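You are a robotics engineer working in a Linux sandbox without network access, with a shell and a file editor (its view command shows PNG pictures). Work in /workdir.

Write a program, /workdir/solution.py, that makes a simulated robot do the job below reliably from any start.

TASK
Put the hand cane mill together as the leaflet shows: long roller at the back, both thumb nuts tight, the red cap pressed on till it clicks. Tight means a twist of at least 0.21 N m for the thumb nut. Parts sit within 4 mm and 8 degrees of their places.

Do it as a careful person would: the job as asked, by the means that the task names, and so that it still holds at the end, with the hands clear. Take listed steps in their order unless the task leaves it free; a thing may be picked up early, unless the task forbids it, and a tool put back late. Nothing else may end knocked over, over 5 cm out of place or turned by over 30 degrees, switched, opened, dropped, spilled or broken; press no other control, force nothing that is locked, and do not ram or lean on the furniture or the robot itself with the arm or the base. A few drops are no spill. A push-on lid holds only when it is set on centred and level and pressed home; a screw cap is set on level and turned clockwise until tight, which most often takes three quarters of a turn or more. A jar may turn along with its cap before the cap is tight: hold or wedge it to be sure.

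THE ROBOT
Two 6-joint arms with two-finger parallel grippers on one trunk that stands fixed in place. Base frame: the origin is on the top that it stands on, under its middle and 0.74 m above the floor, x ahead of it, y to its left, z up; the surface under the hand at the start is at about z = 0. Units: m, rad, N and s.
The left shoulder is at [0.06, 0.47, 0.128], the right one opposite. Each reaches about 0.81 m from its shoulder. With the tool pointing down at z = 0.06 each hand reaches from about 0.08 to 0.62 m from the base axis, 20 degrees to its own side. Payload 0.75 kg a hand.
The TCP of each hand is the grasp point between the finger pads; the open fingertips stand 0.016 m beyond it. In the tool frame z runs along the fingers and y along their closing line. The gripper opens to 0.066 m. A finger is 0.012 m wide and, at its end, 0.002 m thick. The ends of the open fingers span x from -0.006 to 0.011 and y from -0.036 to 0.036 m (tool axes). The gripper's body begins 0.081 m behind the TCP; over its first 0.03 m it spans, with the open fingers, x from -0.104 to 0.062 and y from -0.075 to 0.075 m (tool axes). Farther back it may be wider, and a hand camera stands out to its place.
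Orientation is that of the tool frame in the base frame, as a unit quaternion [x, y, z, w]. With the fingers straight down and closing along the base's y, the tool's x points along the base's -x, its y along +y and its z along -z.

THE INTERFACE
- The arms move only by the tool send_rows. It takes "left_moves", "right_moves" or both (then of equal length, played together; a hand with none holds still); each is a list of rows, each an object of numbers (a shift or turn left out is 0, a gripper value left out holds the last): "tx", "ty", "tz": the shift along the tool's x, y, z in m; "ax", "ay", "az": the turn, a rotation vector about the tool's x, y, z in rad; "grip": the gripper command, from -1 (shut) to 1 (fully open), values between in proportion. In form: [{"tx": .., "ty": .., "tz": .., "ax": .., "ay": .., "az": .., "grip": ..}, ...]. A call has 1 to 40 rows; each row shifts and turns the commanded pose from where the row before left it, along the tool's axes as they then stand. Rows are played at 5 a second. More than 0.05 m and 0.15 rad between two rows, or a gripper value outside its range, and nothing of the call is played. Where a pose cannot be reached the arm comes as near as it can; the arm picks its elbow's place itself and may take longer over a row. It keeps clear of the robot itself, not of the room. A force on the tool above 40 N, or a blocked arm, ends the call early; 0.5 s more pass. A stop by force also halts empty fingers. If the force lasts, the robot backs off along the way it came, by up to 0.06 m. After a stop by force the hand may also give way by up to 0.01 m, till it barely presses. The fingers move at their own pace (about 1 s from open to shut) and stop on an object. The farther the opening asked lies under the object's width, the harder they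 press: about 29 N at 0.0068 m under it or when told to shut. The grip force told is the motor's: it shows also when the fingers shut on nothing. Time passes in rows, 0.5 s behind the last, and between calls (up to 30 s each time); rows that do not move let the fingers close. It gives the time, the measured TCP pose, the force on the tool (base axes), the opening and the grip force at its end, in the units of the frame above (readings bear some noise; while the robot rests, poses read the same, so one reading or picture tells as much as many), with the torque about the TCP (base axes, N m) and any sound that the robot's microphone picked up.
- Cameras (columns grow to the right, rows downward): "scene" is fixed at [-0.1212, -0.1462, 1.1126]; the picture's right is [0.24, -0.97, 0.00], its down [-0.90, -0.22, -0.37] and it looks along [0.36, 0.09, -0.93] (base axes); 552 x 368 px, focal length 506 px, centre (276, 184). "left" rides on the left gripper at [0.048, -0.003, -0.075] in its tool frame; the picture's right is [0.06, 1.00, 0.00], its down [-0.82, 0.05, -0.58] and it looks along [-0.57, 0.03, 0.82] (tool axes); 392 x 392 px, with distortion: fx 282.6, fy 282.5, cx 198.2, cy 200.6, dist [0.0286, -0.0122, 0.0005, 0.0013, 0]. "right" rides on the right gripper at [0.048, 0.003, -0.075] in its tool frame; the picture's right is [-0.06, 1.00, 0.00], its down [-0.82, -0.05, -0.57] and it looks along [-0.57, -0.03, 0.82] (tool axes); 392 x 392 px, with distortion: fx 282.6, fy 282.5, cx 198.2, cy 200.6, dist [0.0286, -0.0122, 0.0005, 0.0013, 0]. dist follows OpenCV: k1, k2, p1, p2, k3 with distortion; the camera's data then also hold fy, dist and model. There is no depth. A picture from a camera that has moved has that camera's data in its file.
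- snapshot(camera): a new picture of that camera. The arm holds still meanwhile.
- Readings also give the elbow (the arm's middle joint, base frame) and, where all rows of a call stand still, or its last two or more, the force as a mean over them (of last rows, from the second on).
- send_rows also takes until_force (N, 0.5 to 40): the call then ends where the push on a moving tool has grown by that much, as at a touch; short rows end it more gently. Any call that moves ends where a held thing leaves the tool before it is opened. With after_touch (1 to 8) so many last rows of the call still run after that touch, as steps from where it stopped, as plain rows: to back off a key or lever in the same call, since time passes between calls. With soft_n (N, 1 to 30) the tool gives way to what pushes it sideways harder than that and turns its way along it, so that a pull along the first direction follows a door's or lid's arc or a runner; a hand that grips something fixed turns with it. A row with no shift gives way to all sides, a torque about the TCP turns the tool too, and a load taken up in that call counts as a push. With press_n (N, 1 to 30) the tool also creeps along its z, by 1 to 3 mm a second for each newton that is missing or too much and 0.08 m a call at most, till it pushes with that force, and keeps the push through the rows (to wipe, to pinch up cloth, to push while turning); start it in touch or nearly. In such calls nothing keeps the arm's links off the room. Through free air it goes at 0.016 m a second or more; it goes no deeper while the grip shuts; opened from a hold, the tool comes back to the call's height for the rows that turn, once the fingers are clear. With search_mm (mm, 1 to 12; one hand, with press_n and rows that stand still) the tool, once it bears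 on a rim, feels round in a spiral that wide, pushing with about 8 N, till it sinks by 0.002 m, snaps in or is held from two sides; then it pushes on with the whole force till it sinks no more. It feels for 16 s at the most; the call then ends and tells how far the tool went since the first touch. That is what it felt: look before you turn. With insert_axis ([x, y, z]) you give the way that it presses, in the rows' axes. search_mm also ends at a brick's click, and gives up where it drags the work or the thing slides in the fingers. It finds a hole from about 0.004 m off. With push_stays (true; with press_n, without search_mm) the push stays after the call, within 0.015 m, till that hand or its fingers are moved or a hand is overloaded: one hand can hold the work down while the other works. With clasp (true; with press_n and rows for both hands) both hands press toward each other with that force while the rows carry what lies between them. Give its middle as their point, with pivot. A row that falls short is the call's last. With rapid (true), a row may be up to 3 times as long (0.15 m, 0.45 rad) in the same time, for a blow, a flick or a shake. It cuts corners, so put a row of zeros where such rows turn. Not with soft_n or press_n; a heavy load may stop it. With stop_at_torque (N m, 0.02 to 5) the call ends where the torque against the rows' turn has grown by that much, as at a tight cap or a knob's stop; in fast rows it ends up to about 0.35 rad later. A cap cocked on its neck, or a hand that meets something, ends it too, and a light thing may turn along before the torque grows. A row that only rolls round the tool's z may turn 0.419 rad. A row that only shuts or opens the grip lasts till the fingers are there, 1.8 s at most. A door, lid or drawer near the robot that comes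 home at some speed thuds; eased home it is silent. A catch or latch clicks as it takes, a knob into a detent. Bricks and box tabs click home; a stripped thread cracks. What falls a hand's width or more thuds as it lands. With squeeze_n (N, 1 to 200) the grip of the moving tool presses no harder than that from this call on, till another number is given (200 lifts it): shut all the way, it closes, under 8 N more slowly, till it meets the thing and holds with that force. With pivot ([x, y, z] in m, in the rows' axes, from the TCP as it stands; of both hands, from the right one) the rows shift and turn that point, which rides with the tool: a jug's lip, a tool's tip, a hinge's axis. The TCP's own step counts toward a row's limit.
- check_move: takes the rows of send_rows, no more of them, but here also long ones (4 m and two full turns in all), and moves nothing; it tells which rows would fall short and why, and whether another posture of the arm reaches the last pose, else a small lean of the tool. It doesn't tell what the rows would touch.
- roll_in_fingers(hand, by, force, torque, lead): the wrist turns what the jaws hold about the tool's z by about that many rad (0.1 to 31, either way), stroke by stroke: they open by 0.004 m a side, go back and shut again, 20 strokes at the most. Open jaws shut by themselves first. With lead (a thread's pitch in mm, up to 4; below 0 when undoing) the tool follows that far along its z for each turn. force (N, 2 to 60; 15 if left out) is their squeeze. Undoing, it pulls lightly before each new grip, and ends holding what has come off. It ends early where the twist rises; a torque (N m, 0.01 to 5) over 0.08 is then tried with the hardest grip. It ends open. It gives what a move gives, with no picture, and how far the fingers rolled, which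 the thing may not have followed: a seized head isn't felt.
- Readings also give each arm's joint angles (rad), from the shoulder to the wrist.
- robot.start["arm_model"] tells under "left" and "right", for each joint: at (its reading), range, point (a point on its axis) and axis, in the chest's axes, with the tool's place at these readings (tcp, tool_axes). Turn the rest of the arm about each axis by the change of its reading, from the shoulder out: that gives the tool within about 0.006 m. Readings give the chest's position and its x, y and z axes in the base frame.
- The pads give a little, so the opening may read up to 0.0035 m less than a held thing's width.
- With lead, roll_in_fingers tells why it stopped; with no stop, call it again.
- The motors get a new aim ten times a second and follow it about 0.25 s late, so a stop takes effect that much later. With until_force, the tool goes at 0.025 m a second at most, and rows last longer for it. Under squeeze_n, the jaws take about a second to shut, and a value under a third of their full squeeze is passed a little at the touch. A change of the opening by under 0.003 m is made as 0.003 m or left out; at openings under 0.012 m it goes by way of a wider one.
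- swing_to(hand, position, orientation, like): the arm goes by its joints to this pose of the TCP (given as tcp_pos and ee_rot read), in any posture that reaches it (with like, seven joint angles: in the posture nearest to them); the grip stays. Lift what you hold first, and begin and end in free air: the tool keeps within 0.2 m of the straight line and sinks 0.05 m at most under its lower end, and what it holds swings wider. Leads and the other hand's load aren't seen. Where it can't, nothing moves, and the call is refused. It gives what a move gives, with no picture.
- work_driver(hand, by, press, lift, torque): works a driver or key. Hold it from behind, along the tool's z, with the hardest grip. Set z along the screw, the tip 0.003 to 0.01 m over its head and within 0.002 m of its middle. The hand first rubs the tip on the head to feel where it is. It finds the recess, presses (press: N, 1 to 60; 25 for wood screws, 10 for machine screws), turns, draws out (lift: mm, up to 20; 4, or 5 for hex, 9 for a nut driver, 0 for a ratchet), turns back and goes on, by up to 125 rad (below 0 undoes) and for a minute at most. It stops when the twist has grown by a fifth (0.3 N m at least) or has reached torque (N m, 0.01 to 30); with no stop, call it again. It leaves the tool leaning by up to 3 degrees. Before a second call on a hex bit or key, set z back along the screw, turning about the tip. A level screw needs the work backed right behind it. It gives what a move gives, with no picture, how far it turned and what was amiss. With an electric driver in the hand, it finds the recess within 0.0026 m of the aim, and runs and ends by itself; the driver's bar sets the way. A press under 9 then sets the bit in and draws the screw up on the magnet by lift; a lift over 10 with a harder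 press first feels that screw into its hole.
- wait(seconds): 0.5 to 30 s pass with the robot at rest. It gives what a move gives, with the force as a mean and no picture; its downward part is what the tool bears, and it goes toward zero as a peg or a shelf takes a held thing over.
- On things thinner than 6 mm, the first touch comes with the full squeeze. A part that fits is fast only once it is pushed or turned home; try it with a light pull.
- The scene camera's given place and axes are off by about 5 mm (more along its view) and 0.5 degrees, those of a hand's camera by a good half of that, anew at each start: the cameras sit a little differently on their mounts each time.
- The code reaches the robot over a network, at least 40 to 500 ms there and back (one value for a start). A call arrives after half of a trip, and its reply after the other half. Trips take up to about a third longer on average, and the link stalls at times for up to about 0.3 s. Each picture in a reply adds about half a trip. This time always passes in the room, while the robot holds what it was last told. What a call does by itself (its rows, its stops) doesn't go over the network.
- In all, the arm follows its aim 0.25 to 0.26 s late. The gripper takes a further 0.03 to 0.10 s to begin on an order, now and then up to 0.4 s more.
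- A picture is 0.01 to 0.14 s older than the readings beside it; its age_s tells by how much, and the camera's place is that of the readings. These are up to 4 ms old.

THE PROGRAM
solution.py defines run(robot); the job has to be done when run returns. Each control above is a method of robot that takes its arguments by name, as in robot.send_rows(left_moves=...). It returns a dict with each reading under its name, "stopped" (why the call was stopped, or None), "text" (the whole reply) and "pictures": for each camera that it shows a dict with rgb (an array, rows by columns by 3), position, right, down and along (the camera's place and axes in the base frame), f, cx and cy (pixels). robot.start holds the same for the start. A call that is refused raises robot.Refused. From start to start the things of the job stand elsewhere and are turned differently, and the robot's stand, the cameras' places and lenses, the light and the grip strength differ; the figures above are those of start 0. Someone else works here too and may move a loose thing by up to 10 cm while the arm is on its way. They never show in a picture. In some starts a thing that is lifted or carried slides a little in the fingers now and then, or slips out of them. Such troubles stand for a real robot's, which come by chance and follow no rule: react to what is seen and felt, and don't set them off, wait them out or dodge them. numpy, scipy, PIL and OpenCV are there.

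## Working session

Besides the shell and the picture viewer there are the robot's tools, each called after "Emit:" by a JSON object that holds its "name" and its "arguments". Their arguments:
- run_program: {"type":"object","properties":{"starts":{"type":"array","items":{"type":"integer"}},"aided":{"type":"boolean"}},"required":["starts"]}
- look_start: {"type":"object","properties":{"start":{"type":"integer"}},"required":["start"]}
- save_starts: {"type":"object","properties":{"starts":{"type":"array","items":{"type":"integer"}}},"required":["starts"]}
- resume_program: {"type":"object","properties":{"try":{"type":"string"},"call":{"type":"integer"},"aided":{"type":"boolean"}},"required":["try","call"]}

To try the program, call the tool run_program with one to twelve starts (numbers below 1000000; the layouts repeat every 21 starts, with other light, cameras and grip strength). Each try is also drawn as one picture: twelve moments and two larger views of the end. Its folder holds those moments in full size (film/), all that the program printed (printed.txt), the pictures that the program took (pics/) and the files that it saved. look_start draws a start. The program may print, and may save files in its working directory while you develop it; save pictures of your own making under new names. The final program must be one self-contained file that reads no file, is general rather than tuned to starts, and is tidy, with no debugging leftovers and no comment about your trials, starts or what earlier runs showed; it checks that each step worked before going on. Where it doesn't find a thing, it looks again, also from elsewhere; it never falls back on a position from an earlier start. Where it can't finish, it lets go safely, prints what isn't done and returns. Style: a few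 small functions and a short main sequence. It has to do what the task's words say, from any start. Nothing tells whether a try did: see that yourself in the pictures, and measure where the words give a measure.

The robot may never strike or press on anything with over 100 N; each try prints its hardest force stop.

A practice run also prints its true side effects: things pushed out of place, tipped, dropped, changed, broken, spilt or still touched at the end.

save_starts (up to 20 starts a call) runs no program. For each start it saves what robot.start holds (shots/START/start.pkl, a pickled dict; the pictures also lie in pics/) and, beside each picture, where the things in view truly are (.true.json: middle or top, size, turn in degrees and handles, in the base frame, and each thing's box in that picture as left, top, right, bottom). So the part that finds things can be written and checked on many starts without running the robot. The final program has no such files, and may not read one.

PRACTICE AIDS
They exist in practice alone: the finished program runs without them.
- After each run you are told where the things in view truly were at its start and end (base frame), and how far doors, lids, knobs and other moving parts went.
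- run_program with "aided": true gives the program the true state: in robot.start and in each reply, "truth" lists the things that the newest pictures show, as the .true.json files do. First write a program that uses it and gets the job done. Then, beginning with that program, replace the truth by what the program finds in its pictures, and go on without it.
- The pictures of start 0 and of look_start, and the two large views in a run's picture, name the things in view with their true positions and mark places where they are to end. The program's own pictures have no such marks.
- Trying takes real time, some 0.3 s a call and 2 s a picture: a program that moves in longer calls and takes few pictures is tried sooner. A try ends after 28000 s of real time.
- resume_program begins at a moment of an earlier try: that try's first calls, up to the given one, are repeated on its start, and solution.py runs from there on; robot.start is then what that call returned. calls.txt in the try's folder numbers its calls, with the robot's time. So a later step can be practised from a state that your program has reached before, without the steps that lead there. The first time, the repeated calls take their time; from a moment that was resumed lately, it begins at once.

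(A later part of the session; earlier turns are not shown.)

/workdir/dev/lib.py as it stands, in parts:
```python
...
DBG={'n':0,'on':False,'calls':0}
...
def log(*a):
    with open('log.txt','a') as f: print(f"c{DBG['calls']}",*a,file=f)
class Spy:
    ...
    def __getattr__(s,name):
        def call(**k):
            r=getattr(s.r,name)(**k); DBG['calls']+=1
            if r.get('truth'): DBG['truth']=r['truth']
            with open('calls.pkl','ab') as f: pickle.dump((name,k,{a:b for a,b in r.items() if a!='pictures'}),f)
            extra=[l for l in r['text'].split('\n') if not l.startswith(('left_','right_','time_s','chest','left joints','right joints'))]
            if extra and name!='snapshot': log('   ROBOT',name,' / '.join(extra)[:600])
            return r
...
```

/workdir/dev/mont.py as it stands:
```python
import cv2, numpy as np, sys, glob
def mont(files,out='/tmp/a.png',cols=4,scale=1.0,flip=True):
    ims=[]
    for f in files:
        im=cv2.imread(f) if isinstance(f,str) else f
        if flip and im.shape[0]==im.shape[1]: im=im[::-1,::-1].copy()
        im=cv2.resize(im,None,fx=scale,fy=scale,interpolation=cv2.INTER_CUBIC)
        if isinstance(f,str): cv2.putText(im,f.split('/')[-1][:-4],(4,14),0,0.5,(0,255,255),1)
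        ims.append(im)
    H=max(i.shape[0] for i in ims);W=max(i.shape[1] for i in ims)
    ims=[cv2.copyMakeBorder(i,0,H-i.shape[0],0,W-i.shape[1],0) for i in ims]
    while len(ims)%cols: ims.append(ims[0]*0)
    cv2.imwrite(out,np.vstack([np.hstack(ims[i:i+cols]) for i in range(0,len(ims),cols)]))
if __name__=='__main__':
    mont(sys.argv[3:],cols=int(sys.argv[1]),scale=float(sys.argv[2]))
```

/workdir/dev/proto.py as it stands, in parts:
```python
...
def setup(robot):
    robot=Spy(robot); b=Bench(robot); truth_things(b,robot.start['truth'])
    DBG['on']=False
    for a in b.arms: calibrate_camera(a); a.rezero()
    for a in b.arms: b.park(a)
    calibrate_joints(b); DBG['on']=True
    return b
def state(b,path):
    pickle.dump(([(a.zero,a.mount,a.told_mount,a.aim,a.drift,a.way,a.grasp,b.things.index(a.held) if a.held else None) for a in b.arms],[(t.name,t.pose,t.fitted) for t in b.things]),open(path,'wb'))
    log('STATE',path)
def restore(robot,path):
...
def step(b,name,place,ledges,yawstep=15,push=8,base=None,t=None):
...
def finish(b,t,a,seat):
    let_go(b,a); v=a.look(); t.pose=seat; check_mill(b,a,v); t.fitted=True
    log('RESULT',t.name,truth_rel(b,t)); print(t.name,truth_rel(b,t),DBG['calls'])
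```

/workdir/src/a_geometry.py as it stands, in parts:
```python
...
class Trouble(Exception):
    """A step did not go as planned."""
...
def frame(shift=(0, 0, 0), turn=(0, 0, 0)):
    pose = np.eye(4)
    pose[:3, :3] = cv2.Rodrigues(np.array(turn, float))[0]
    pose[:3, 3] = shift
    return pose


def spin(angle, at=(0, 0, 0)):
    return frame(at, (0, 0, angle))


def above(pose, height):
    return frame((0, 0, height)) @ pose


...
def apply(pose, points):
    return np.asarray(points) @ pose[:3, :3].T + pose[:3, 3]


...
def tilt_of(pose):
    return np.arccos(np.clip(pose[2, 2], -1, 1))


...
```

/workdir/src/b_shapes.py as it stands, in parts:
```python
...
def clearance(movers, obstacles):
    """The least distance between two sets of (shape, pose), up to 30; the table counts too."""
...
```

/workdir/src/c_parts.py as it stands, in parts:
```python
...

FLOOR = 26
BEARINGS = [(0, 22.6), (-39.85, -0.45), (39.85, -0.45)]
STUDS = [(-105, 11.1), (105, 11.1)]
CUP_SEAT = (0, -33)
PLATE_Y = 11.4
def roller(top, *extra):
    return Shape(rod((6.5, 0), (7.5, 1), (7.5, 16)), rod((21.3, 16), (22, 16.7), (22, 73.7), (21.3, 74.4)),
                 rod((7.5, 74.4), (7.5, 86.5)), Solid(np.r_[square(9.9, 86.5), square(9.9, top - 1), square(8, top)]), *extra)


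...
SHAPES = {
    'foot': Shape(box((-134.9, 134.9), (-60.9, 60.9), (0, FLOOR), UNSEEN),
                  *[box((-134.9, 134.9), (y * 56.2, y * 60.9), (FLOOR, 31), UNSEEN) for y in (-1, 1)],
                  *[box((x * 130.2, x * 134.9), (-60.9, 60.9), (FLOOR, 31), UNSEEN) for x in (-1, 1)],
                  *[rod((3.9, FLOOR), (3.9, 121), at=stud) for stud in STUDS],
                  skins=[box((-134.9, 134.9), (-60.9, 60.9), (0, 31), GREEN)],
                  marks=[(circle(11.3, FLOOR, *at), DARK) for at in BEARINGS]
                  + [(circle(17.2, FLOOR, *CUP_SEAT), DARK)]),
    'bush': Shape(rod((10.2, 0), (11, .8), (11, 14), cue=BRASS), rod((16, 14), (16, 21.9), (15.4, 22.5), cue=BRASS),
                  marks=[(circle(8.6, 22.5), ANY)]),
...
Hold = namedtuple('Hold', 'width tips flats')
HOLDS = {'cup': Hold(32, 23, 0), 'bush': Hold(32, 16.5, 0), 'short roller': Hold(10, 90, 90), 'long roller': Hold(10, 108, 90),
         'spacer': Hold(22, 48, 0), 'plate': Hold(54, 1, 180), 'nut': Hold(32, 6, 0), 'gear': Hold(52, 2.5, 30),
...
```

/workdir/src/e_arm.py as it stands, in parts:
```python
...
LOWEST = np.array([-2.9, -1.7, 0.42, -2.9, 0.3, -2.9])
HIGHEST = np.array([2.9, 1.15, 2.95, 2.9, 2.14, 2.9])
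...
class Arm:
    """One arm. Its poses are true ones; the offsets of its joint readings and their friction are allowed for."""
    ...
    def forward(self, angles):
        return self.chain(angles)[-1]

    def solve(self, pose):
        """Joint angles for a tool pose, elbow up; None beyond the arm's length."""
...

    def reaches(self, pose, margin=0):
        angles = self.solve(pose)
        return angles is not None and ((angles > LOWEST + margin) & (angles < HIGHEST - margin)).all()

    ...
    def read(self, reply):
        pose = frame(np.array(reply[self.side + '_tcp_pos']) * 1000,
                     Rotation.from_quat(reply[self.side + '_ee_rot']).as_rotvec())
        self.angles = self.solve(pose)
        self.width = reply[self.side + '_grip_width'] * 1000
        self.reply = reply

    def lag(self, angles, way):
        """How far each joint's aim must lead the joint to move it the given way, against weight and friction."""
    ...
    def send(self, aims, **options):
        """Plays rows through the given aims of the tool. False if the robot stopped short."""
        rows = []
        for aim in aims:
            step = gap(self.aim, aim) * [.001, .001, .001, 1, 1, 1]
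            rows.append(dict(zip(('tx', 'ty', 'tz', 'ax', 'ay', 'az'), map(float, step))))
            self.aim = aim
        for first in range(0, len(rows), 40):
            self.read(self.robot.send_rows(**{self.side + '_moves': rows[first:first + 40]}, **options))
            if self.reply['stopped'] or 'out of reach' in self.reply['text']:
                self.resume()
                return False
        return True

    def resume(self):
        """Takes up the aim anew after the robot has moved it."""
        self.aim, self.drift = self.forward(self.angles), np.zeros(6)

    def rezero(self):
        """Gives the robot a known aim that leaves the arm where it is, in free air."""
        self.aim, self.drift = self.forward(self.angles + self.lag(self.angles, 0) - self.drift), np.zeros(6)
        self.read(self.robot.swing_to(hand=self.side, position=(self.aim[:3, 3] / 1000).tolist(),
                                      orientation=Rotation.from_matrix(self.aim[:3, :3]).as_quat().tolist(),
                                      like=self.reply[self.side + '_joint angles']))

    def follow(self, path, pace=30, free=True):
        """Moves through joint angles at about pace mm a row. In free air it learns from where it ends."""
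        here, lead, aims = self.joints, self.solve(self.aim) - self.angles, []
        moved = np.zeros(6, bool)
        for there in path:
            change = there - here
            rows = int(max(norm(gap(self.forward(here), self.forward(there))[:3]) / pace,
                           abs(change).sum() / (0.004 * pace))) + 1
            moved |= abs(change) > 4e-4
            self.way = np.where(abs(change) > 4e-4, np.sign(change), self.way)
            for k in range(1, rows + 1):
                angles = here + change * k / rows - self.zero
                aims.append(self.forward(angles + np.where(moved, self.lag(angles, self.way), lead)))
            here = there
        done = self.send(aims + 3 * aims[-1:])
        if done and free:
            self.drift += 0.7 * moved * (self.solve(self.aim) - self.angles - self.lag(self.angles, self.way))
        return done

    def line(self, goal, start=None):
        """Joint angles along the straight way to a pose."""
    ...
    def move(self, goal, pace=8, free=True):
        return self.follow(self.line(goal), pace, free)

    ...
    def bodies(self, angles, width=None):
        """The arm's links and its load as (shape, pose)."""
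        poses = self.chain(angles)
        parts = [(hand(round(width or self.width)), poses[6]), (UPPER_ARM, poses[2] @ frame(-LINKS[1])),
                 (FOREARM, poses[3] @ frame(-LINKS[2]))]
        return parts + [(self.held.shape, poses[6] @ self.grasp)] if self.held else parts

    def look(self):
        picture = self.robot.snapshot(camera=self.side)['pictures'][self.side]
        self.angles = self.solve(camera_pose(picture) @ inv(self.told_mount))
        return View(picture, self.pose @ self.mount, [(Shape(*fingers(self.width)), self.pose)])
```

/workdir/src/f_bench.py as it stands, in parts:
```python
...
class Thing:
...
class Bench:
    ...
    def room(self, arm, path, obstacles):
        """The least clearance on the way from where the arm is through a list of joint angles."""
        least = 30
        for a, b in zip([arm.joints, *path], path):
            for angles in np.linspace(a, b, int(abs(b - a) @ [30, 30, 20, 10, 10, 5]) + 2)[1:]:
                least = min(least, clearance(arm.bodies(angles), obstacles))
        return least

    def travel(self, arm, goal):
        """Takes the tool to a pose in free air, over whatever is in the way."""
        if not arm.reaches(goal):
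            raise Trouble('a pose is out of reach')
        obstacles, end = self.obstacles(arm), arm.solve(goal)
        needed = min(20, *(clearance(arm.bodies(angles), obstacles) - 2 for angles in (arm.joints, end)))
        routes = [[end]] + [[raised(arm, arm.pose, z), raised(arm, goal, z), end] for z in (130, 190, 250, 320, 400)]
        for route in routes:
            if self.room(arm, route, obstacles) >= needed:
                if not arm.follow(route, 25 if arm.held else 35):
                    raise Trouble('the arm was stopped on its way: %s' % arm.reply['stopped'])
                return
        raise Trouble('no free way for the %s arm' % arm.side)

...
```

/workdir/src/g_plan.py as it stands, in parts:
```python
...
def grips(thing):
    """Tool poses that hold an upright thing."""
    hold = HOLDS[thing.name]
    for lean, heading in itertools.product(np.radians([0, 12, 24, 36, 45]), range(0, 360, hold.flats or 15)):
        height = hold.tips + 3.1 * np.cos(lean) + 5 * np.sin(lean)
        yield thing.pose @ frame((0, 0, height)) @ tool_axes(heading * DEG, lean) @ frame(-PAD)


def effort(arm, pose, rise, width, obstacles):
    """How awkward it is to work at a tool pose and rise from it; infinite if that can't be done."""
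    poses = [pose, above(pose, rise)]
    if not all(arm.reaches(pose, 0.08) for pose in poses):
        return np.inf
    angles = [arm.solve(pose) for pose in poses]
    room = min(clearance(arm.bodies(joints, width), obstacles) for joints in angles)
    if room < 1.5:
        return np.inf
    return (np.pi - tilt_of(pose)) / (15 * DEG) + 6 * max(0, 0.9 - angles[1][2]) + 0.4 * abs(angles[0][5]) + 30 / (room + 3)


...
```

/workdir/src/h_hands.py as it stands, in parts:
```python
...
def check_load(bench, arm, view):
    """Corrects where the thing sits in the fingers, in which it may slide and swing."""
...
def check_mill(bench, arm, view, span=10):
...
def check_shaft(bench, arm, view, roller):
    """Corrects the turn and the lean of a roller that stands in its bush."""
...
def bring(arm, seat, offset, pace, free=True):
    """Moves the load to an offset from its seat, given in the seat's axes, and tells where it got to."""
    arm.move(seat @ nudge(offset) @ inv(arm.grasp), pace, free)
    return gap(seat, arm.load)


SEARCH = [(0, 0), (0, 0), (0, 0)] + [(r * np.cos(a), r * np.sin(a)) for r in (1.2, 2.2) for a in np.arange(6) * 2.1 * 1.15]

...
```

```bash
cd /workdir; python3 - <<'E'
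s=open('src/c_parts.py').read()
s=s.replace("FLOOR = 26","FLOOR = 30").replace("[(-105, 11.1), (105, 11.1)]","[(-105.3, 11.25), (105.3, 11.25)]")
s=s.replace("(0, FLOOR), UNSEEN","(3.6, FLOOR), UNSEEN").replace("(FLOOR, 31)","(FLOOR, 35)").replace("(0, 31), GREEN","(3.6, 35), GREEN").replace("(3.9, 121), at","(3.9, 120), (2.9, 121), at")
s=s.replace("(11, 14), cue=BRASS), rod((16, 14)","(11, 13.5), cue=BRASS), rod((16, 13.5)").replace("'bush': Hold(32, 16.5, 0)","'bush': Hold(32, 16, 0)").replace("'cup': Hold(32, 23, 0)","'cup': Hold(32, 19, 0)")
open('src/c_parts.py','w').write(s)
s=open('src/e_arm.py').read()
s=s.replace('''    def reaches(self, pose, margin=0):
        angles = self.solve(pose)
        return angles is not None and ((angles > LOWEST + margin) & (angles < HIGHEST - margin)).all()''','''    def base_room(self, pose):
        """How far the hand is from the zone round the arm's own base that the robot keeps it out of."""
        points = apply(pose, [(0, 39, -94), (0, -39, -94), (0, 31, -33), (0, -31, -33)]) - [*self.shoulder[:2], 52]
        return (norm(np.maximum(points, [-np.inf, -np.inf, 0]), axis=1) - [152, 152, 142, 142]).min()

    def reaches(self, pose, margin=0):
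        angles = self.solve(pose)
        return (angles is not None and ((angles > LOWEST + margin) & (angles < HIGHEST - margin)).all()
                and self.base_room(pose) > 0)''')
s=s.replace('''        if done and free:
            self.drift += 0.7 * moved * (self.solve(self.aim) - self.angles - self.lag(self.angles, self.way))
        return done
''','''        if free and not done:
            raise Trouble('the %s arm stopped short' % self.side)
        if free:
            self.drift += 0.7 * moved * (self.solve(self.aim) - self.angles - self.lag(self.angles, self.way))
''').replace("        return self.follow(self.line(goal), pace, free)","        self.follow(self.line(goal), pace, free)")
open('src/e_arm.py','w').write(s)
s=open('src/f_bench.py').read()
s=s.replace('''                if not arm.follow(route, 25 if arm.held else 35):
                    raise Trouble('the arm was stopped on its way: %s' % arm.reply['stopped'])
                return
''','''                return arm.follow(route, 25 if arm.held else 35)
''').replace("least = min(least, clearance(arm.bodies(angles), obstacles))","least = min(least, clearance(arm.bodies(angles), obstacles), arm.base_room(arm.forward(angles)) + 20)")
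open('src/f_bench.py','w').write(s)
s=open('src/g_plan.py').read()
s=s.replace("np.radians([0, 12, 24, 36, 45])","np.radians([0, 12, 24, 36, 45, -12, -24, -36])").replace("5 * np.sin(lean)","5 * np.sin(abs(lean))")
s=s.replace('''    return (np.pi - tilt_of(pose)) / (15 * DEG) + 6 * max(0, 0.9 - angles[1][2]) + 0.4 * abs(angles[0][5]) + 30 / (room + 3)''','''    return ((np.pi - tilt_of(pose)) / (15 * DEG) + 6 * max(0, 0.9 - angles[1][2]) + 0.4 * abs(angles[0][5])
            + 30 / (room + 3) + 0.4 * max(0, 18 - arm.base_room(pose)))''')
open('src/g_plan.py','w').write(s)
s=open('src/h_hands.py').read()
i=s.index('SEARCH =')
s=s[:i]+'''def watch(bench, arm, base):
    """Looks at the load and at what it is to go onto."""
    view = arm.look()
    check_mill(bench, arm, view)
    if base is not bench.foot:
        check_shaft(bench, arm, view, base)
    check_load(bench, arm, view)


def insert(bench, arm, base, place, ledges, push):
    """Works the load down to its place on a base thing, pecking at the heights at which it may catch."""
    height, lead = ledges[0] + 12, np.zeros(2)
    bench.travel(arm, above(base.pose @ place, height) @ inv(arm.grasp))
    for peck in range(30):
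        if peck % 3 == 0:
            watch(bench, arm, base)
            log('SEEN', gap(base.pose @ place, arm.load) / [1, 1, 1, DEG, DEG, DEG])
        seat = base.pose @ place
        aside = 0.4 * np.sqrt(max(0, peck - 2)) * np.array([np.cos(2.4 * peck), np.sin(2.4 * peck)])
        height = min(height, ledges[0] + 3)
        for _ in range(3):
            at = bring(arm, seat, (*aside + lead, height, 0, 0, 0), 2.5, height > ledges[0])
            log('  over', aside, lead, at / [1, 1, 1, DEG, DEG, DEG])
            if norm(at[:2] - aside - lead) < 0.8:
                break
        track, height = at[:2], height - 2.5
        while at[2] - height < 4 + 2.5 * (track is at[:2]) and height > -4 or height > at[2] - 4 and height > -4:
            height = max([height - 12] + [min(ledge + 2, height - 2.5) for ledge in (*ledges, 0) if ledge < height + 5])
            at = bring(arm, seat, (*track, height, 0, 0, 0), 2, free=False)
            log('  down', round(height, 1), at / [1, 1, 1, DEG, DEG, DEG], arm.reply[arm.side + '_contact_force'])
        if at[2] < ledges[-1] - 4:
            at = bring(arm, seat, (*at[:2], at[2] - push, 0, 0, 0), 2, free=False)
            log('  push', at / [1, 1, 1, DEG, DEG, DEG], arm.reply[arm.side + '_contact_force'], 'pecks', peck + 1)
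            return at
        lead = np.clip(0.7 * lead + 0.3 * (track - at[:2]), -1.5, 1.5)
        height = at[2] + 3
        bring(arm, seat, (*at[:2], height, 0, 0, 0), 3, free=False)
    raise Trouble('the %s does not go in' % arm.held.name)
'''
s=s.replace('''        track, height = at[:2], height - 2.5
        while at[2] - height < 4 + 2.5 * (track is at[:2]) and height > -4 or height > at[2] - 4 and height > -4:
''','''        track, height = at[:2], at[2] - 2.5
        while at[2] - height < 4 and height > -4:
''')
open('src/h_hands.py','w').write(s)
E
cat >> dev/proto.py <<'E'
def extras2(b): b.things+=[Thing('rack',spin(92*DEG,(396,331,0))),Thing('leaflet',spin(-1.6*DEG,(532,99,0))),Thing('cap',frame((264,502,0))),Thing('nut',frame((96,-287,0)))]
E
cat > solution.py <<'E'
import sys; sys.path.insert(0,'/workdir/dev')
from proto import *
def run(robot):
    b=setup(robot); extras2(b)
    finish(b,*step(b,'cup',frame((*CUP_SEAT,16)),[14]))
    for p in BEARINGS: finish(b,*step(b,'bush',frame((*p,16.5)),[13.5]))
    state(b,'/workdir/dev/s2_bush.pkl')
    for p in BEARINGS[1:]: finish(b,*step(b,'short roller',spin(15*DEG,(*p,23)),[16],30))
    finish(b,*step(b,'long roller',frame((*BEARINGS[0],23)),[16],30))
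    state(b,'/workdir/dev/s2_roll.pkl')
E
cat > dev/l.sh <<'E'
#!/bin/bash
# last run's log: l.sh [grep -v pattern] [from-call]
cd /workdir; r=$(ls -d runs/* | tail -1); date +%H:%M; tail -${3:-12} $r/printed.txt | grep -v '^  File "<\|robot_link\|runpy\|\^\^'; grep -v "${1:-#}" $r/log.txt | awk -v n=${2:-0} '{c=substr($1,2)+0} c>=n' | tr -s ' ' | cut -c1-170
E
chmod +x dev/l.sh
```

```text
(no output)
```

Emit:
{"name": "run_program", "arguments": {"starts": [2], "aided": true}}

```text
start 2: the program ran to its end; ended at 586 s after 238 calls; force stops 1, the hardest at 40 N; side effects: none; picture: runs/020_start2/film.png
truly, at the start (base frame, m): mill foot middle [0.266, 0.056, 0.061], turned -94.0 degrees; bush middle [0.398, -0.049, 0.011], turned -22.0 degrees; long roller middle [0.47, 0.342, 0.07], turned 164.0 degrees; drive gear middle [0.277, -0.279, 0.012], turned 80.0 degrees; bush middle [0.287, 0.333, 0.011], turned -63.0 degrees; short roller middle [0.554, 0.37, 0.052], turned 95.0 degrees; gear middle [0.033, -0.114, 0.008], turned 13.0 degrees; bush middle [0.173, 0.396, 0.011], turned -124.0 degrees; short roller middle [0.219, 0.252, 0.052], turned -6.0 degrees; gear middle [0.257, -0.467, 0.008], turned -113.0 degrees; spacer middle [0.139, 0.164, 0.034], turned 12.0 degrees; spacer middle [0.236, 0.304, 0.034], turned 5.0 degrees; strainer cup middle [0.427, 0.075, 0.015], turned 86.0 degrees; bearing plate middle [0.391, -0.329, 0.018], turned -94.0 degrees; crank middle [0.249, -0.343, 0.032], turned 176.0 degrees; thumb nut middle [0.349, -0.157, 0.008], turned -8.0 degrees
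truly, at the end (base frame, m): mill foot middle [0.265, 0.056, 0.061], turned -94.0 degrees; long roller middle [0.297, 0.053, 0.091], turned 86.0 degrees; drive gear middle [0.277, -0.279, 0.012], turned 80.0 degrees; short roller middle [0.271, 0.016, 0.073], turned 101.0 degrees; gear middle [0.033, -0.114, 0.008], turned 13.0 degrees; short roller middle [0.275, 0.095, 0.073], turned 41.0 degrees; gear middle [0.257, -0.467, 0.008], turned -113.0 degrees; spacer middle [0.139, 0.164, 0.034], turned 12.0 degrees; spacer middle [0.236, 0.304, 0.034], turned 5.0 degrees; strainer cup middle [0.241, 0.057, 0.031], turned 100.0 degrees; bearing plate middle [0.391, -0.329, 0.018], turned -94.0 degrees; crank middle [0.249, -0.343, 0.032], turned 176.0 degrees; thumb nut middle [0.349, -0.157, 0.008], turned -8.0 degrees; thumb nut middle [0.104, -0.29, 0.008], turned -84.0 degrees; leaflet middle [0.633, 0.094, 0.133], turned -92.0 degrees; roller block middle [0.4, 0.33, 0.013], turned -90.0 degrees
cup (array([  1.67, -31.94,  16.  ]), 'yaw', 195.0, 'tilt', 0) 63
bush (array([-1.16, 22.99, 16.75]), 'yaw', 106.0, 'tilt', 0) 97
bush (array([-39.67,   0.25,  16.75]), 'yaw', -44.0, 'tilt', 0) 125
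bush (array([39.48,  0.78, 16.75]), 'yaw', 14.0, 'tilt', 0) 154
short roller (array([-39.67,   0.25,  21.  ]), 'yaw', 136.0, 'tilt', 0) 182
short roller (array([39.41,  1.77, 21.  ]), 'yaw', 195.0, 'tilt', 0) 212
long roller (array([ 0.76, 24.13, 21.35]), 'yaw', 180.0, 'tilt', 0) 238
```

```bash
cd /workdir; dev/l.sh '#\|over\|down\|miss' | head -90
```

```text
09:56
cup (array([  1.67, -31.94,  16.  ]), 'yaw', 195.0, 'tilt', 0) 63
bush (array([-1.16, 22.99, 16.75]), 'yaw', 106.0, 'tilt', 0) 97
bush (array([-39.67,   0.25,  16.75]), 'yaw', -44.0, 'tilt', 0) 125
bush (array([39.48,  0.78, 16.75]), 'yaw', 14.0, 'tilt', 0) 154
short roller (array([-39.67,   0.25,  21.  ]), 'yaw', 136.0, 'tilt', 0) 182
short roller (array([39.41,  1.77, 21.  ]), 'yaw', 195.0, 'tilt', 0) 212
long roller (array([ 0.76, 24.13, 21.35]), 'yaw', 180.0, 'tilt', 0) 238
c33 ===== cup [427. 75. 0.]
c33 PLAN cup left 7.0 lean 0
c48 LOAD cup 0.82 [ 0.04 -0.02 0.12 0. -0.25 0.33] 30.7
c50 LOAD cup 0.71 [ 0.01 0.02 0.07 0.06 -0.32 0.26] 30.7
c50 SEEN [-1.14 0.21 25.58 0.62 0.55 -0.07]
c60 push [-1.15 -0.17 1.15 -0.17 0.53 0.05] [-2.0, 5.3, 18.3] pecks 1
c63 RESULT cup (array([ 1.67, -31.94, 16. ]), 'yaw', 195.0, 'tilt', 0)
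c63 ===== bush [398. -49. 0.]
c63 PLAN bush right 11.6 lean 12
c76 LOAD bush 0.6 [-0.13 -0.04 -0.8 0.08 0.04 -0.63] 31.0
c78 LOAD bush 0.53 [-0.02 -0.05 -1.31 0.04 -0.22 -0.45] 31.0
c78 SEEN [-2.23 1.94 26.16 0.4 -0.04 0.35]
c92 ROBOT send_rows stops so far: 1, the hardest at 40 N / stopped in row 7 (right hand): the force on the tool passed its limit at 40 N (the readings are from after the 
c93 ROBOT send_rows stops so far: 1, the hardest at 40 N
c94 ROBOT send_rows stops so far: 1, the hardest at 40 N
c94 push [ 3.42 1.62 1.36 0.41 -0.34 0.1 ] [-1.5, 0.3, 2.1] pecks 2
c95 ROBOT send_rows stops so far: 1, the hardest at 40 N
c96 ROBOT send_rows stops so far: 1, the hardest at 40 N
c97 RESULT bush (array([-1.16, 22.99, 16.75]), 'yaw', 106.0, 'tilt', 0)
c97 ===== bush [287. 333. 0.]
c97 PLAN bush left 9.7 lean 0
c98 ROBOT send_rows stops so far: 1, the hardest at 40 N
c99 ROBOT send_rows stops so far: 1, the hardest at 40 N
c100 ROBOT send_rows stops so far: 1, the hardest at 40 N
c102 ROBOT send_rows stops so far: 1, the hardest at 40 N
c103 ROBOT send_rows stops so far: 1, the hardest at 40 N
c105 ROBOT send_rows stops so far: 1, the hardest at 40 N
c107 ROBOT send_rows stops so far: 1, the hardest at 40 N
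c108 ROBOT send_rows stops so far: 1, the hardest at 40 N
c109 ROBOT send_rows stops so far: 1, the hardest at 40 N
c110 LOAD bush 0.65 [-0.38 0.05 -1.44 0.08 -0.03 0.04] 30.4
c111 ROBOT send_rows stops so far: 1, the hardest at 40 N
c112 ROBOT send_rows stops so far: 1, the hardest at 40 N
c113 LOAD bush 0.56 [-0.24 0.07 -1.64 -0.04 -0.34 0. ] 30.4
c113 SEEN [-1.81 1.36 24.18 0.27 0.39 0.26]
c114 ROBOT send_rows stops so far: 1, the hardest at 40 N
c115 ROBOT send_rows stops so far: 1, the hardest at 40 N
c116 ROBOT send_rows stops so far: 1, the hardest at 40 N
c117 ROBOT send_rows stops so far: 1, the hardest at 40 N
c118 ROBOT send_rows stops so far: 1, the hardest at 40 N
c119 ROBOT send_rows stops so far: 1, the hardest at 40 N
c120 ROBOT send_rows stops so far: 1, the hardest at 40 N
c121 ROBOT send_rows stops so far: 1, the hardest at 40 N
c122 ROBOT send_rows stops so far: 1, the hardest at 40 N
c122 push [ 0.13 1.23 -0.38 0.13 -0.11 0.08] [-3.4, 6.2, 17.2] pecks 1
c123 ROBOT send_rows stops so far: 1, the hardest at 40 N
c124 ROBOT send_rows stops so far: 1, the hardest at 40 N
c125 RESULT bush (array([-39.67, 0.25, 16.75]), 'yaw', -44.0, 'tilt', 0)
c125 ===== bush [173. 396. 0.]
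c125 PLAN bush left 14.1 lean 24
c126 ROBOT send_rows stops so far: 1, the hardest at 40 N
c127 ROBOT send_rows stops so far: 1, the hardest at 40 N
c129 ROBOT send_rows stops so far: 1, the hardest at 40 N
c130 ROBOT send_rows stops so far: 1, the hardest at 40 N
c132 ROBOT send_rows stops so far: 1, the hardest at 40 N
c134 ROBOT send_rows stops so far: 1, the hardest at 40 N
c135 ROBOT send_rows stops so far: 1, the hardest at 40 N
c136 ROBOT send_rows stops so far: 1, the hardest at 40 N
c137 LOAD bush 0.61 [ 0.6 0.06 0.32 -0.01 -0.43 -0.47] 31.0
c138 ROBOT send_rows stops so far: 1, the hardest at 40 N
c139 ROBOT send_rows stops so far: 1, the hardest at 40 N
c140 LOAD bush 0.62 [ 0.81 0.08 -0.11 0.01 -0.42 -0.4 ] 31.0
c140 SEEN [-1.29 -0.81 23.69 0.95 -0.01 -0.18]
c141 ROBOT send_rows stops so far: 1, the hardest at 40 N
c142 ROBOT send_rows stops so far: 1, the hardest at 40 N
c143 ROBOT send_rows stops so far: 1, the hardest at 40 N
c144 ROBOT send_rows stops so far: 1, the hardest at 40 N
c145 ROBOT send_rows stops so far: 1, the hardest at 40 N
c146 ROBOT send_rows stops so far: 1, the hardest at 40 N
c147 ROBOT send_rows stops so far: 1, the hardest at 40 N
c148 ROBOT send_rows stops so far: 1, the hardest at 40 N
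c149 ROBOT send_rows stops so far: 1, the hardest at 40 N
c150 ROBOT send_rows stops so far: 1, the hardest at 40 N
c151 ROBOT send_rows stops so far: 1, the hardest at 40 N
c151 push [ 0.05 0.94 -0.96 -0.34 -0.32 -0.29] [1.4, 0.4, 16.0] pecks 1
c152 ROBOT send_rows stops so far: 1, the hardest at 40 N
c153 ROBOT send_rows stops so far: 1, the hardest at 40 N
c154 RESULT bush (array([39.48, 0.78, 16.75]), 'yaw', 14.0, 'tilt', 0)
c154 STATE /workdir/dev/s2_bush.pkl
c154 ===== short roller [219. 252. 0.]
c154 PLAN short roller left 2.8 lean 0
c155 ROBOT send_rows stops so far: 1, the hardest at 40 N
```

```bash
cd /workdir; sed -i "s/l.startswith(('left_',/l.startswith(('stops so far','left_',/" dev/lib.py; dev/l.sh '#\|ROBOT send_rows stops so far: 1, the hardest at 40 N$' 78 0 | sed -n '1,22p'; grep 'c92' runs/020_start2/log.txt | head -1; dev/l.sh '#\|ROBOT' 154 0 | head -110
```

```text
09:56
c78 LOAD bush 0.53 [-0.02 -0.05 -1.31 0.04 -0.22 -0.45] 31.0
c78 SEEN [-2.23 1.94 26.16 0.4 -0.04 0.35]
c79 over [0. 0.] [0. 0.] [ 1.91 -1.26 14.08 -0.14 -0.46 -0.29]
c80 over [0. 0.] [0. 0.] [ 0.59 -0.06 17.65 -0.27 -0.03 0.07]
c81 down 12.6 [-0.33 1.68 14.22 0.36 0.27 0.11] [0.3, 1.6, 8.3]
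c82 down 10.1 [ 0.15 2.29 14.23 0.62 0.02 -0.05] [0.0, 2.0, 9.9]
c84 over [-0. 0.] [ 0.13 -0.7 ] [-1.1 -0.28 15.84 0.06 0.13 -0.08]
c85 over [-0. 0.] [ 0.13 -0.7 ] [-0.28 -1.51 17.25 -0.15 0.03 -0.1 ]
c86 over [-0. 0.] [ 0.13 -0.7 ] [ 0.94 1.96 18.63 0.72 -0.18 -0.07]
c87 down 13.6 [ 1.08 0.07 13.55 -0.26 -0.02 -0.01] [-2.7, -6.8, -1.3]
c88 down 11.1 [ 1.1 0.39 10.15 -0.36 0.19 0. ] [-3.4, -11.9, 0.1]
c89 down 8.6 [-0.25 -0.16 6.04 -0.3 0.61 -0.11] [-1.3, -2.1, 0.9]
c90 down 6.1 [ 0.37 0.41 4.34 -0.41 0.55 -0.02] [-3.7, -7.5, 1.6]
c91 down 2 [ 1.68 -0.03 2.67 -0.41 0.04 0.01] [5.1, 9.4, -0.8]
c92 ROBOT send_rows stops so far: 1, the hardest at 40 N / stopped in row 7 (right hand): the force on the tool passed its limit at 40 N (the readings are from after the 
c92 down -0.5 [ 2.95 0.25 1.36 0.05 -0.12 0.03] [-1.2, -0.7, -0.9]
c93 down -3.0 [ 2.96 0.35 1.36 0.05 -0.12 0.03] [-1.3, -2.8, -0.5]
c94 push [ 3.42 1.62 1.36 0.41 -0.34 0.1 ] [-1.5, 0.3, 2.1] pecks 2
c97 RESULT bush (array([-1.16, 22.99, 16.75]), 'yaw', 106.0, 'tilt', 0)
c97 ===== bush [287. 333. 0.]
c97 PLAN bush left 9.7 lean 0
c92    ROBOT send_rows stops so far: 1, the hardest at 40 N / stopped in row 7 (right hand): the force on the tool passed its limit at 40 N (the readings are from after the stop); the commanded pose is now the measured one
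09:56
c154 RESULT bush (array([39.48, 0.78, 16.75]), 'yaw', 14.0, 'tilt', 0)
c154 STATE /workdir/dev/s2_bush.pkl
c154 ===== short roller [219. 252. 0.]
c154 PLAN short roller left 2.8 lean 0
c162 miss [ 1.08 0.8 -1.05 0.13 -0.26 -0.38]
c163 miss [-1.1 2.16 0.02 -0.21 -0.36 -0.46]
c164 miss [ 1.92 -0.43 -0.83 -0.14 0.46 0.13]
c169 LOAD short roller 0.79 [-0.7 -0.01 0.34 0.16 -1.28 -0.31] 9.6
c171 LOAD short roller 0.64 [-0.36 -0.01 -0.08 0.03 -1.48 -0.21] 9.6
c171 SEEN [-2.74 -0.73 26.81 -0.59 0. -0.64]
c172 over [0. 0.] [0. 0.] [-0.14 -0.16 18.23 0.01 0.22 0.16]
c173 down 13.2 [ 1.29 -0.27 13.98 0.06 -0.16 0.21] [0.7, -0.4, -1.8]
c174 down 10.7 [-0.02 -0.44 10.77 0.01 -0.05 -0.11] [0.3, -0.8, -0.5]
c175 down 2 [ 0.03 0.19 2.54 0.01 -0.08 -0.02] [0.5, -0.5, -1.8]
c176 down -0.5 [ 0.15 -0.44 -0.76 0. -0.08 -0.14] [-0.1, -0.9, -1.6]
c177 down -3.0 [ 0.16 -0.79 -2.09 -0.09 -0.14 0.18] [-0.7, -0.8, 4.3]
c178 down -5.5 [-0.28 -1.53 -2.13 -0.4 -0.03 0.04] [-0.4, -0.1, 7.0]
c179 push [-0.59 -2.55 -2.15 -0.55 0.02 0.05] [-1.0, 0.8, 13.2] pecks 1
c182 RESULT short roller (array([-39.67, 0.25, 21. ]), 'yaw', 136.0, 'tilt', 0)
c182 ===== short roller [554. 370. 0.]
c182 PLAN short roller left 3.4 lean 0
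c191 miss [-1.22 -2.14 -2.57 -0.06 -0.39 -0.02]
c192 miss [ 0.96 -0.19 1.14 0.21 0.19 -0.36]
c193 miss [-0.59 0.55 0.08 -0.19 -0.23 -0.04]
c197 LOAD short roller 0.78 [-0.57 0. -0.13 0.01 -0.58 0.15] 9.6
c199 LOAD short roller 0.69 [-0.51 0.03 0.08 -0.08 -0.5 -0.13] 9.6
c199 SEEN [ 0.42 3.43 28.09 0.99 0.18 -0.07]
c200 over [0. 0.] [0. 0.] [ 0.51 -2.06 19.54 -0.12 0.08 0.44]
c201 over [0. 0.] [0. 0.] [ 0.4 0.49 19.82 0.2 0.06 0.17]
c202 down 14.8 [ 0.41 -0.22 14.93 -0.31 -0.23 -0.26] [-0.2, 0.0, -1.8]
c203 down 12.3 [ 0.07 0.52 12.16 -0.14 -0.08 -0.06] [4.3, -10.4, -2.5]
c204 down 9.8 [-0.75 0.59 11.03 -0.11 0.24 -0.03] [3.8, -9.2, -2.3]
c205 down 2 [-1.12 0.47 2.75 -0.04 0.15 -0.04] [-0.4, -0.2, -2.4]
c206 down -0.5 [-0.37 1.13 -0.81 0.12 0.14 0. ] [4.8, -11.8, -3.5]
c207 down -3.0 [-0.16 -0.8 -2.21 -0.3 0.09 -0.04] [-1.3, 1.9, -0.2]
c208 down -5.5 [-0.28 -0.62 -2.16 -0.05 0.16 0.02] [-0.1, -0.8, 6.0]
c209 push [-2.15 -0.74 -1.91 -0.1 0.57 0.12] [-0.1, -2.3, 11.8] pecks 1
c212 RESULT short roller (array([39.41, 1.77, 21. ]), 'yaw', 195.0, 'tilt', 0)
c212 ===== long roller [470. 342. 0.]
c212 PLAN long roller left 3.1 lean 0
c220 miss [ 0.19 0.33 -2.54 0.28 -0.08 1.07]
c221 miss [ 0.21 -0.22 2.39 -0.02 0.02 0.18]
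c222 miss [ 0.54 0.52 -1.87 -0.14 -0.07 -0.01]
c227 LOAD long roller 0.56 [ 0.26 0.06 -1.88 -0.52 0.31 -0.17] 9.6
c229 LOAD long roller 0.46 [ 0.16 0.06 -1.67 -0.48 0.29 -0.38] 9.6
c229 SEEN [ 1.46 1.49 26.5 0.34 0.17 0.14]
c230 over [0. 0.] [0. 0.] [ 0.79 -1.19 19.24 -0.21 -0.2 0.05]
c231 over [0. 0.] [0. 0.] [ 0.04 -0.29 17.28 -0.06 -0.04 0.07]
c232 down 12.3 [ 0.03 -0.91 12.49 0.09 0.14 0.2 ] [0.9, -1.2, -2.2]
c233 down 9.8 [-0.19 -0.97 9.55 -0.15 0.04 0.01] [1.2, -2.0, -1.3]
c234 down 2 [-1.5 -1.38 7.94 -0.09 0.46 0.04] [0.8, -4.2, 11.5]
c235 push [-3.25 -2.04 7.87 -0.43 0.6 -0.03] [-1.6, 2.3, 7.4] pecks 1
c238 RESULT long roller (array([ 0.76, 24.13, 21.35]), 'yaw', 180.0, 'tilt', 0)
c238 STATE /workdir/dev/s2_roll.pkl
```

```bash
cd /workdir; python3 - <<'E'
s=open('src/e_arm.py').read()
s=s.replace('''                self.resume()
                return False''','''                self.rezero()
                return False''')
s=s.replace('''    def resume(self):
        """Takes up the aim anew after the robot has moved it."""
        self.aim, self.drift = self.forward(self.angles), np.zeros(6)

''','')
s=s.replace('''"""Gives the robot a known aim that leaves the arm where it is, in free air."""''','''"""Gives the robot a known aim that leaves the arm where it is."""''')
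s=s.replace("self.drift += 0.7 *","self.drift += 0.4 *")
open('src/e_arm.py','w').write(s)
s=open('src/c_parts.py').read()
s=s.replace("(7.5, 16)), rod((21.3, 16), (22, 16.7)","(7.5, 17)), rod((21.3, 17), (22, 17.7)")
open('src/c_parts.py','w').write(s)
s=open('src/g_plan.py').read()
s=s.replace("6 * max(0, 0.9 - angles[1][2])","8 * max(0, 1.0 - angles[1][2])")
open('src/g_plan.py','w').write(s)
E
cat >> dev/lib.py <<'E'
_follow=Arm.follow
def follow(self,path,pace=30,free=True):
    a0=self.angles.copy(); aim0=self.solve(self.aim); _follow(self,path,pace,free)
    with open('moves.pkl','ab') as f: pickle.dump(dict(side=self.side,a0=a0,aim0=aim0,goal=path[-1]-self.zero,a=self.angles.copy(),aim=self.solve(self.aim),way=self.way.copy(),free=free,pace=pace,held=self.held and self.held.name,call=DBG['calls']),f)
Arm.follow=follow
E
cat > solution.py <<'E'
import sys; sys.path.insert(0,'/workdir/dev')
from proto import *
def run(robot):
    b=restore(robot,'/workdir/dev/s2_roll.pkl')
    for t in b.things:
        if 'roller' in t.name: t.pose=above(t.pose,-2)
    for p in STUDS: finish(b,*step(b,'spacer',frame((*p,30)),[91],push=3))
    state(b,'/workdir/dev/s2_spacer.pkl')
    finish(b,*step(b,'plate',frame((0,PLATE_Y,99)),[50.5,26,22,8.5],360,push=4))
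    state(b,'/workdir/dev/s2_plate.pkl')
E
```

```text
(no output)
```

Emit:
{"name": "resume_program", "arguments": {"try": "020_start2", "call": 238, "aided": true}}

```text
start 2: the program ran to its end; ended at 1108 s after 214 calls; force stops 1, the hardest at 40 N; side effects: none; picture: runs/021_start2/film.png
truly, at the start (base frame, m): mill foot middle [0.266, 0.056, 0.061], turned -94.0 degrees; bush middle [0.398, -0.049, 0.011], turned -22.0 degrees; long roller middle [0.47, 0.342, 0.07], turned 164.0 degrees; drive gear middle [0.277, -0.279, 0.012], turned 80.0 degrees; bush middle [0.287, 0.333, 0.011], turned -63.0 degrees; short roller middle [0.554, 0.37, 0.052], turned 95.0 degrees; gear middle [0.033, -0.114, 0.008], turned 13.0 degrees; bush middle [0.173, 0.396, 0.011], turned -124.0 degrees; short roller middle [0.219, 0.252, 0.052], turned -6.0 degrees; gear middle [0.257, -0.467, 0.008], turned -113.0 degrees; spacer middle [0.139, 0.164, 0.034], turned 12.0 degrees; spacer middle [0.236, 0.304, 0.034], turned 5.0 degrees; strainer cup middle [0.427, 0.075, 0.015], turned 86.0 degrees; bearing plate middle [0.391, -0.329, 0.018], turned -94.0 degrees; crank middle [0.249, -0.343, 0.032], turned 176.0 degrees; thumb nut middle [0.349, -0.157, 0.008], turned -8.0 degrees
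truly, at the end (base frame, m): mill foot middle [0.265, 0.056, 0.061], turned -94.0 degrees; long roller middle [0.297, 0.054, 0.091], turned 86.0 degrees; drive gear middle [0.277, -0.279, 0.012], turned 80.0 degrees; short roller middle [0.271, 0.016, 0.073], turned 101.0 degrees; gear middle [0.033, -0.114, 0.008], turned 13.0 degrees; short roller middle [0.276, 0.095, 0.073], turned 41.0 degrees; gear middle [0.257, -0.467, 0.008], turned -113.0 degrees; spacer middle [0.306, -0.11, 0.029], turned 133.0 degrees; strainer cup middle [0.241, 0.057, 0.031], turned 100.0 degrees; bearing plate middle [0.284, 0.056, 0.101], turned -94.0 degrees; crank middle [0.249, -0.343, 0.032], turned 176.0 degrees; thumb nut middle [0.349, -0.157, 0.008], turned -8.0 degrees; thumb nut middle [0.104, -0.29, 0.008], turned -84.0 degrees; crank cap middle [0.27, 0.499, 0.009], turned 142.0 degrees; roller block middle [0.4, 0.33, 0.013], turned -90.0 degrees; leaflet middle [0.633, 0.094, 0.133], turned -92.0 degrees
spacer (array([-69.63,  27.23,   5.5 ]), 'yaw', 101.0, 'tilt', 90) 111
spacer (array([161.74,  44.41,  -5.5 ]), 'yaw', 226.0, 'tilt', 55) 144
plate (array([-1.33, 10.95, 97.  ]), 'yaw', 0.0, 'tilt', 0) 214
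```

```bash
cd /workdir; dev/l.sh '#\|over\|miss' | head -100
```

```text
10:22
spacer (array([-69.63,  27.23,   5.5 ]), 'yaw', 101.0, 'tilt', 90) 111
spacer (array([161.74,  44.41,  -5.5 ]), 'yaw', 226.0, 'tilt', 55) 144
plate (array([-1.33, 10.95, 97.  ]), 'yaw', 0.0, 'tilt', 0) 214
c0 ===== spacer [139. 164. 0.]
c0 PLAN spacer left 4.4 lean 0
c14 LOAD spacer 0.75 [ 0.45 -0. -0.79 -0.08 -0.2 0.22] 20.9
c16 LOAD spacer 0.79 [ 0.38 0.01 -0.55 -0.14 0.12 0.2 ] 20.9
c16 SEEN [ -3.41 -4.09 105.53 0.52 -0.3 -0.35]
c20 down 90.2 [-2.29 -1. 91.76 0.06 -0.02 0.23] [0.5, -0.6, 2.1]
c21 down 87.7 [-2.28 -1.71 91.6 -0.66 -0.11 0.02] [4.5, -5.5, 2.2]
c22 down 85.2 [-2.22 -2.12 91.44 -0.66 0.15 0.02] [-0.3, 1.6, 12.5]
c27 down 88.8 [ 1.23 -1.01 91.51 -0.14 -0.2 -0.37] [1.2, -2.0, 8.8]
c28 down 86.3 [ 0.07 -0.97 91.58 -0.57 -0.05 0.17] [2.6, -3.8, 1.5]
c32 down 90.3 [-0.6 -0.52 92.1 -0.11 0.05 0.13] [0.0, -0.7, 2.2]
c33 down 87.8 [-0.5 -1.01 91.53 -0.33 -0.05 -0.25] [1.5, -1.4, 11.4]
c34 down 85.3 [-0.62 -1.84 91.45 -0.87 0.06 0.18] [-0.2, -0.7, 14.0]
c36 LOAD spacer 0.76 [ 0.63 -0.02 -0.95 -0.09 0.82 0.27] 20.9
c36 SEEN [-2.41 -1.43 96.19 0.72 -0.04 -0.24]
c38 down 91.4 [-2.09 1.79 92.44 0.06 0.2 0.3 ] [0.7, -1.5, 1.3]
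c39 down 88.9 [-1.81 0.85 91.87 -0.16 0.11 -0.14] [0.6, -2.1, 11.6]
c40 down 86.4 [-1.59 -0.37 91.76 -0.67 0.11 -0.01] [0.0, -0.8, 13.2]
c45 down 89.9 [ 0.01 0.79 92.1 -0.01 0.32 0.46] [0.1, -1.2, 9.1]
c46 down 87.4 [ 0.14 -1.47 91.71 -0.64 0.02 -0.01] [0.3, -0.9, 12.5]
c51 down 91.1 [ 1.46 -0.07 91.81 -0.24 -0.3 -0.17] [0.7, -0.2, 7.7]
c52 down 88.6 [ 1.28 -0.61 91.67 -0.27 0.07 0.33] [1.0, 0.0, 11.0]
c53 down 86.1 [ 1.05 -1.95 91.95 -0.64 -0.24 -0.01] [0.7, -0.6, 14.0]
c55 LOAD spacer 0.7 [ 0.9 -0.07 -1.38 0.23 4.09 0.2 ] 20.9
c55 SEEN [ 0.21 0.02 95.59 3.3 0.44 0. ]
c59 down 89.8 [ 1.16 0.6 92.05 -0.08 -0.35 -0.05] [0.7, -0.3, 8.4]
c60 down 87.3 [-0.51 0.06 91.75 -0.69 0.12 0.17] [3.4, -4.5, 3.7]
c64 down 89.8 [-1.55 -0.65 91.93 -0.02 0.32 0.11] [-0.1, -0.7, 9.7]
c65 down 87.3 [-1.32 -3.08 91.98 -0.53 0.07 0.05] [0.8, -1.1, 11.2]
c70 down 91.0 [ 1.7 0.93 92.07 -0.04 0.34 0.27] [-1.4, 3.3, 3.3]
c71 down 88.5 [ 1.78 -0.4 91.94 -0.4 0.03 0.15] [-0.1, 0.5, 6.6]
c72 down 86.0 [ 1.72 -1.36 91.89 -0.67 0.02 -0.35] [1.0, -1.5, 12.9]
c74 LOAD spacer 0.66 [ 1.28 -0.13 -1.51 0.22 5.69 0.15] 20.9
c74 SEEN [-1.29 0.99 95.8 2.03 0.3 0.05]
c78 down 89.7 [-0.88 2.17 92.12 -0.17 -0.05 -0.01] [2.4, -4.3, 1.9]
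c79 down 87.2 [-1.22 0.91 92.04 -0.47 0.34 0.02] [0.1, -0.3, 12.0]
c82 down 90.6 [ 1.57 -0.48 91.79 -0.09 0.02 -0.03] [1.2, -0.2, 7.2]
c83 down 88.1 [ 1.49 -1.41 91.74 -0.35 0.03 -0.01] [1.4, -0.1, 9.8]
c84 down 85.6 [ 1.44 -3.05 91.87 -0.75 0.1 0.26] [-0.3, 1.0, 9.3]
c87 down 90.6 [ 0.64 2.52 92.87 -0.32 0.03 0.39] [3.1, -4.7, 1.4]
c88 down 88.1 [-1.28 1.59 92.09 -0.47 0.61 0.36] [-2.2, 1.6, 6.5]
c89 down 85.6 [-1.02 0.41 91.92 -0.9 0.12 -0.35] [0.4, -1.0, 12.5]
c91 LOAD spacer 0.61 [ 2.6 -0.34 0.06 -0.07 6.07 0.45] 20.9
c91 SEEN [-0.74 1.73 94.64 0.67 -0.27 -0.05]
c94 down 90.6 [ 0.39 -0.6 91.42 0. 0.11 0.07] [0.8, 0.7, 2.3]
c95 down 88.1 [ 0.27 -0.32 90.23 -0.09 -0.22 0.11] [3.3, -4.7, 2.7]
c96 down 85.6 [-0.36 -1.8 90.11 -0.5 0.11 0.21] [0.7, -1.2, 12.7]
c101 down 89.8 [ 0.54 1.49 90.8 0.1 0.42 0.15] [-0.3, -1.1, 2.2]
c102 down 87.3 [ 2.71 0.9 89.63 -0.42 -0.09 0.34] [2.6, -4.8, 0.8]
c103 down 84.8 [ 2.82 1.36 84.72 -0.02 0.1 0.15] [-0.4, 1.7, 1.0]
c104 down 72.8 [ 3.48 0.85 74.01 0.04 -0.03 0.28] [0.7, -0.3, 2.1]
c105 down 60.8 [ 3.77 0.78 62. 0.03 -0.08 0.26] [0.0, -0.3, 2.5]
c106 down 48.8 [ 3.98 0.34 48.65 0.18 0.1 0.64] [0.3, 0.4, 2.5]
c107 down 36.8 [ 4.68 -2.07 44.31 -0.93 0.17 -0.13] [-1.7, 2.5, 16.9]
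c108 push [ 7.62 -4.89 41. 0.15 0.09 0.5 ] [-1.5, 4.0, -1.2] pecks 14
c111 RESULT spacer (array([-69.63, 27.23, 5.5 ]), 'yaw', 101.0, 'tilt', 90)
c111 ===== spacer [236. 304. 0.]
c111 PLAN spacer left 8.3 lean 24
c124 LOAD spacer 0.62 [ 0.2 -0.14 -0.81 -0.26 -0.46 1.25] 20.9
c127 LOAD spacer 0.75 [ 0.37 -0. -0.86 0.02 -0.58 0.21] 20.0
c127 SEEN [ -3.86 3.3 116.39 -2.02 -0.65 0.53]
c131 down 93 [-1.05 -1.76 97.67 -0.15 -0.06 -0.05] [0.6, -0.3, 1.0]
c136 down 88.4 [-1.07 -1.28 91.88 0.2 -0.24 -0.14] [3.7, -8.5, 0.8]
c137 down 85.9 [-2.82 -2.44 89.7 -0.21 0.05 -0.21] [3.6, -11.8, 1.8]
c138 down 73.9 [-1.29 -1.76 76.1 0.09 -0.34 -0.06] [3.9, -10.5, 0.6]
c139 down 61.9 [-0.81 -2.36 65.68 0. -0.24 -0.12] [4.5, -10.6, 1.4]
c140 down 49.9 [-0.51 -3.33 55.74 -0.22 -0.34 -0.17] [2.6, -8.4, 1.1]
c141 push [ 0.31 -5.8 55.75 -0.3 0.03 -0.14] [-3.0, 7.6, -1.9] pecks 2
c142 ROBOT send_rows heard: thud
c144 RESULT spacer (array([161.74, 44.41, -5.5 ]), 'yaw', 226.0, 'tilt', 55)
c144 STATE /workdir/dev/s2_spacer.pkl
c144 ===== plate [ 391. -329. 14.]
c144 PLAN plate right 10.2 lean 24
c160 LOAD plate 0.8 [ 1.88 -0.04 -0.17 -0.4 0.01 0.04] 53.9
c163 LOAD plate 0.74 [ 1.89 -0.03 -0.21 -0.38 -0.12 0.04] 53.9
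c163 SEEN [-2.3 1.54 69.55 1.51 2.26 -0.39]
c167 down 50.3 [ 1.83 2.31 49.88 0.26 -0.24 -0.27] [0.9, 0.9, 0.1]
c168 down 47.8 [ 1.28 2.09 48.74 -0.17 0.17 -0.35] [3.1, 6.4, -3.4]
c169 down 45.3 [ 2.22 4.12 46.24 0.28 -0.23 -0.19] [0.2, -0.3, -0.1]
c170 down 33.3 [ 1.36 2.66 33.97 0.12 -0.08 -0.12] [-0.3, 0.4, -0.4]
c171 down 28 [ 0.98 2.97 29.03 0.08 -0.08 -0.26] [0.8, -0.1, -0.5]
c172 down 25.5 [ 0.58 2.68 27.52 0.06 0.26 -0.34] [5.2, 8.8, -1.1]
c173 down 23.0 [ 0.08 1.83 25.82 -0.01 0.35 -0.24] [-0.5, -0.7, 2.3]
c174 down 20.5 [-0.08 1.75 25.7 -0.17 0.51 -0.2 ] [-0.2, -1.1, 3.5]
c179 down 23.5 [ 0.36 1.38 27.02 -0.14 0.17 -0.13] [3.4, 9.5, -1.1]
c180 down 21.0 [-0.72 1.59 24.11 0.12 0.26 -0.01] [1.3, 1.7, 3.2]
c181 down 18.5 [-1.21 1.61 23.71 0.28 0.42 -0.04] [1.9, 1.7, 2.0]
c186 down 22.0 [-0.85 1.45 23.73 0.37 0.03 -0.06] [1.1, 1.1, 4.7]
c187 down 19.5 [-1.13 1.39 23.49 -0.03 0.26 0.02] [1.0, 1.8, 1.6]
c188 down 17.0 [-1.54 1.25 17.98 0.26 0.44 -0.1 ] [2.1, 4.3, 1.5]
c189 down 14.5 [-1.58 -0.4 16.07 -0.29 0.26 -0.4 ] [-0.3, 0.9, -0.9]
c190 down 10.5 [-1.54 -0.89 10.76 -0.16 -0.15 -0.17] [0.5, 3.0, 0.6]
c191 down 8.0 [-1.58 -0.78 10.16 -0.09 -0.05 -0.26] [3.3, 9.2, -4.1]
c192 down 5.5 [-1.62 -0.8 9.65 -0.1 0.1 -0.26] [2.4, 7.2, -1.9]
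c194 LOAD plate 0.32 [-0.15 0.1 -0.01 -0.51 6.64 -0.56] 53.9
c194 SEEN [-4.07 -1.88 14.01 0.44 -7.03 0.61]
```

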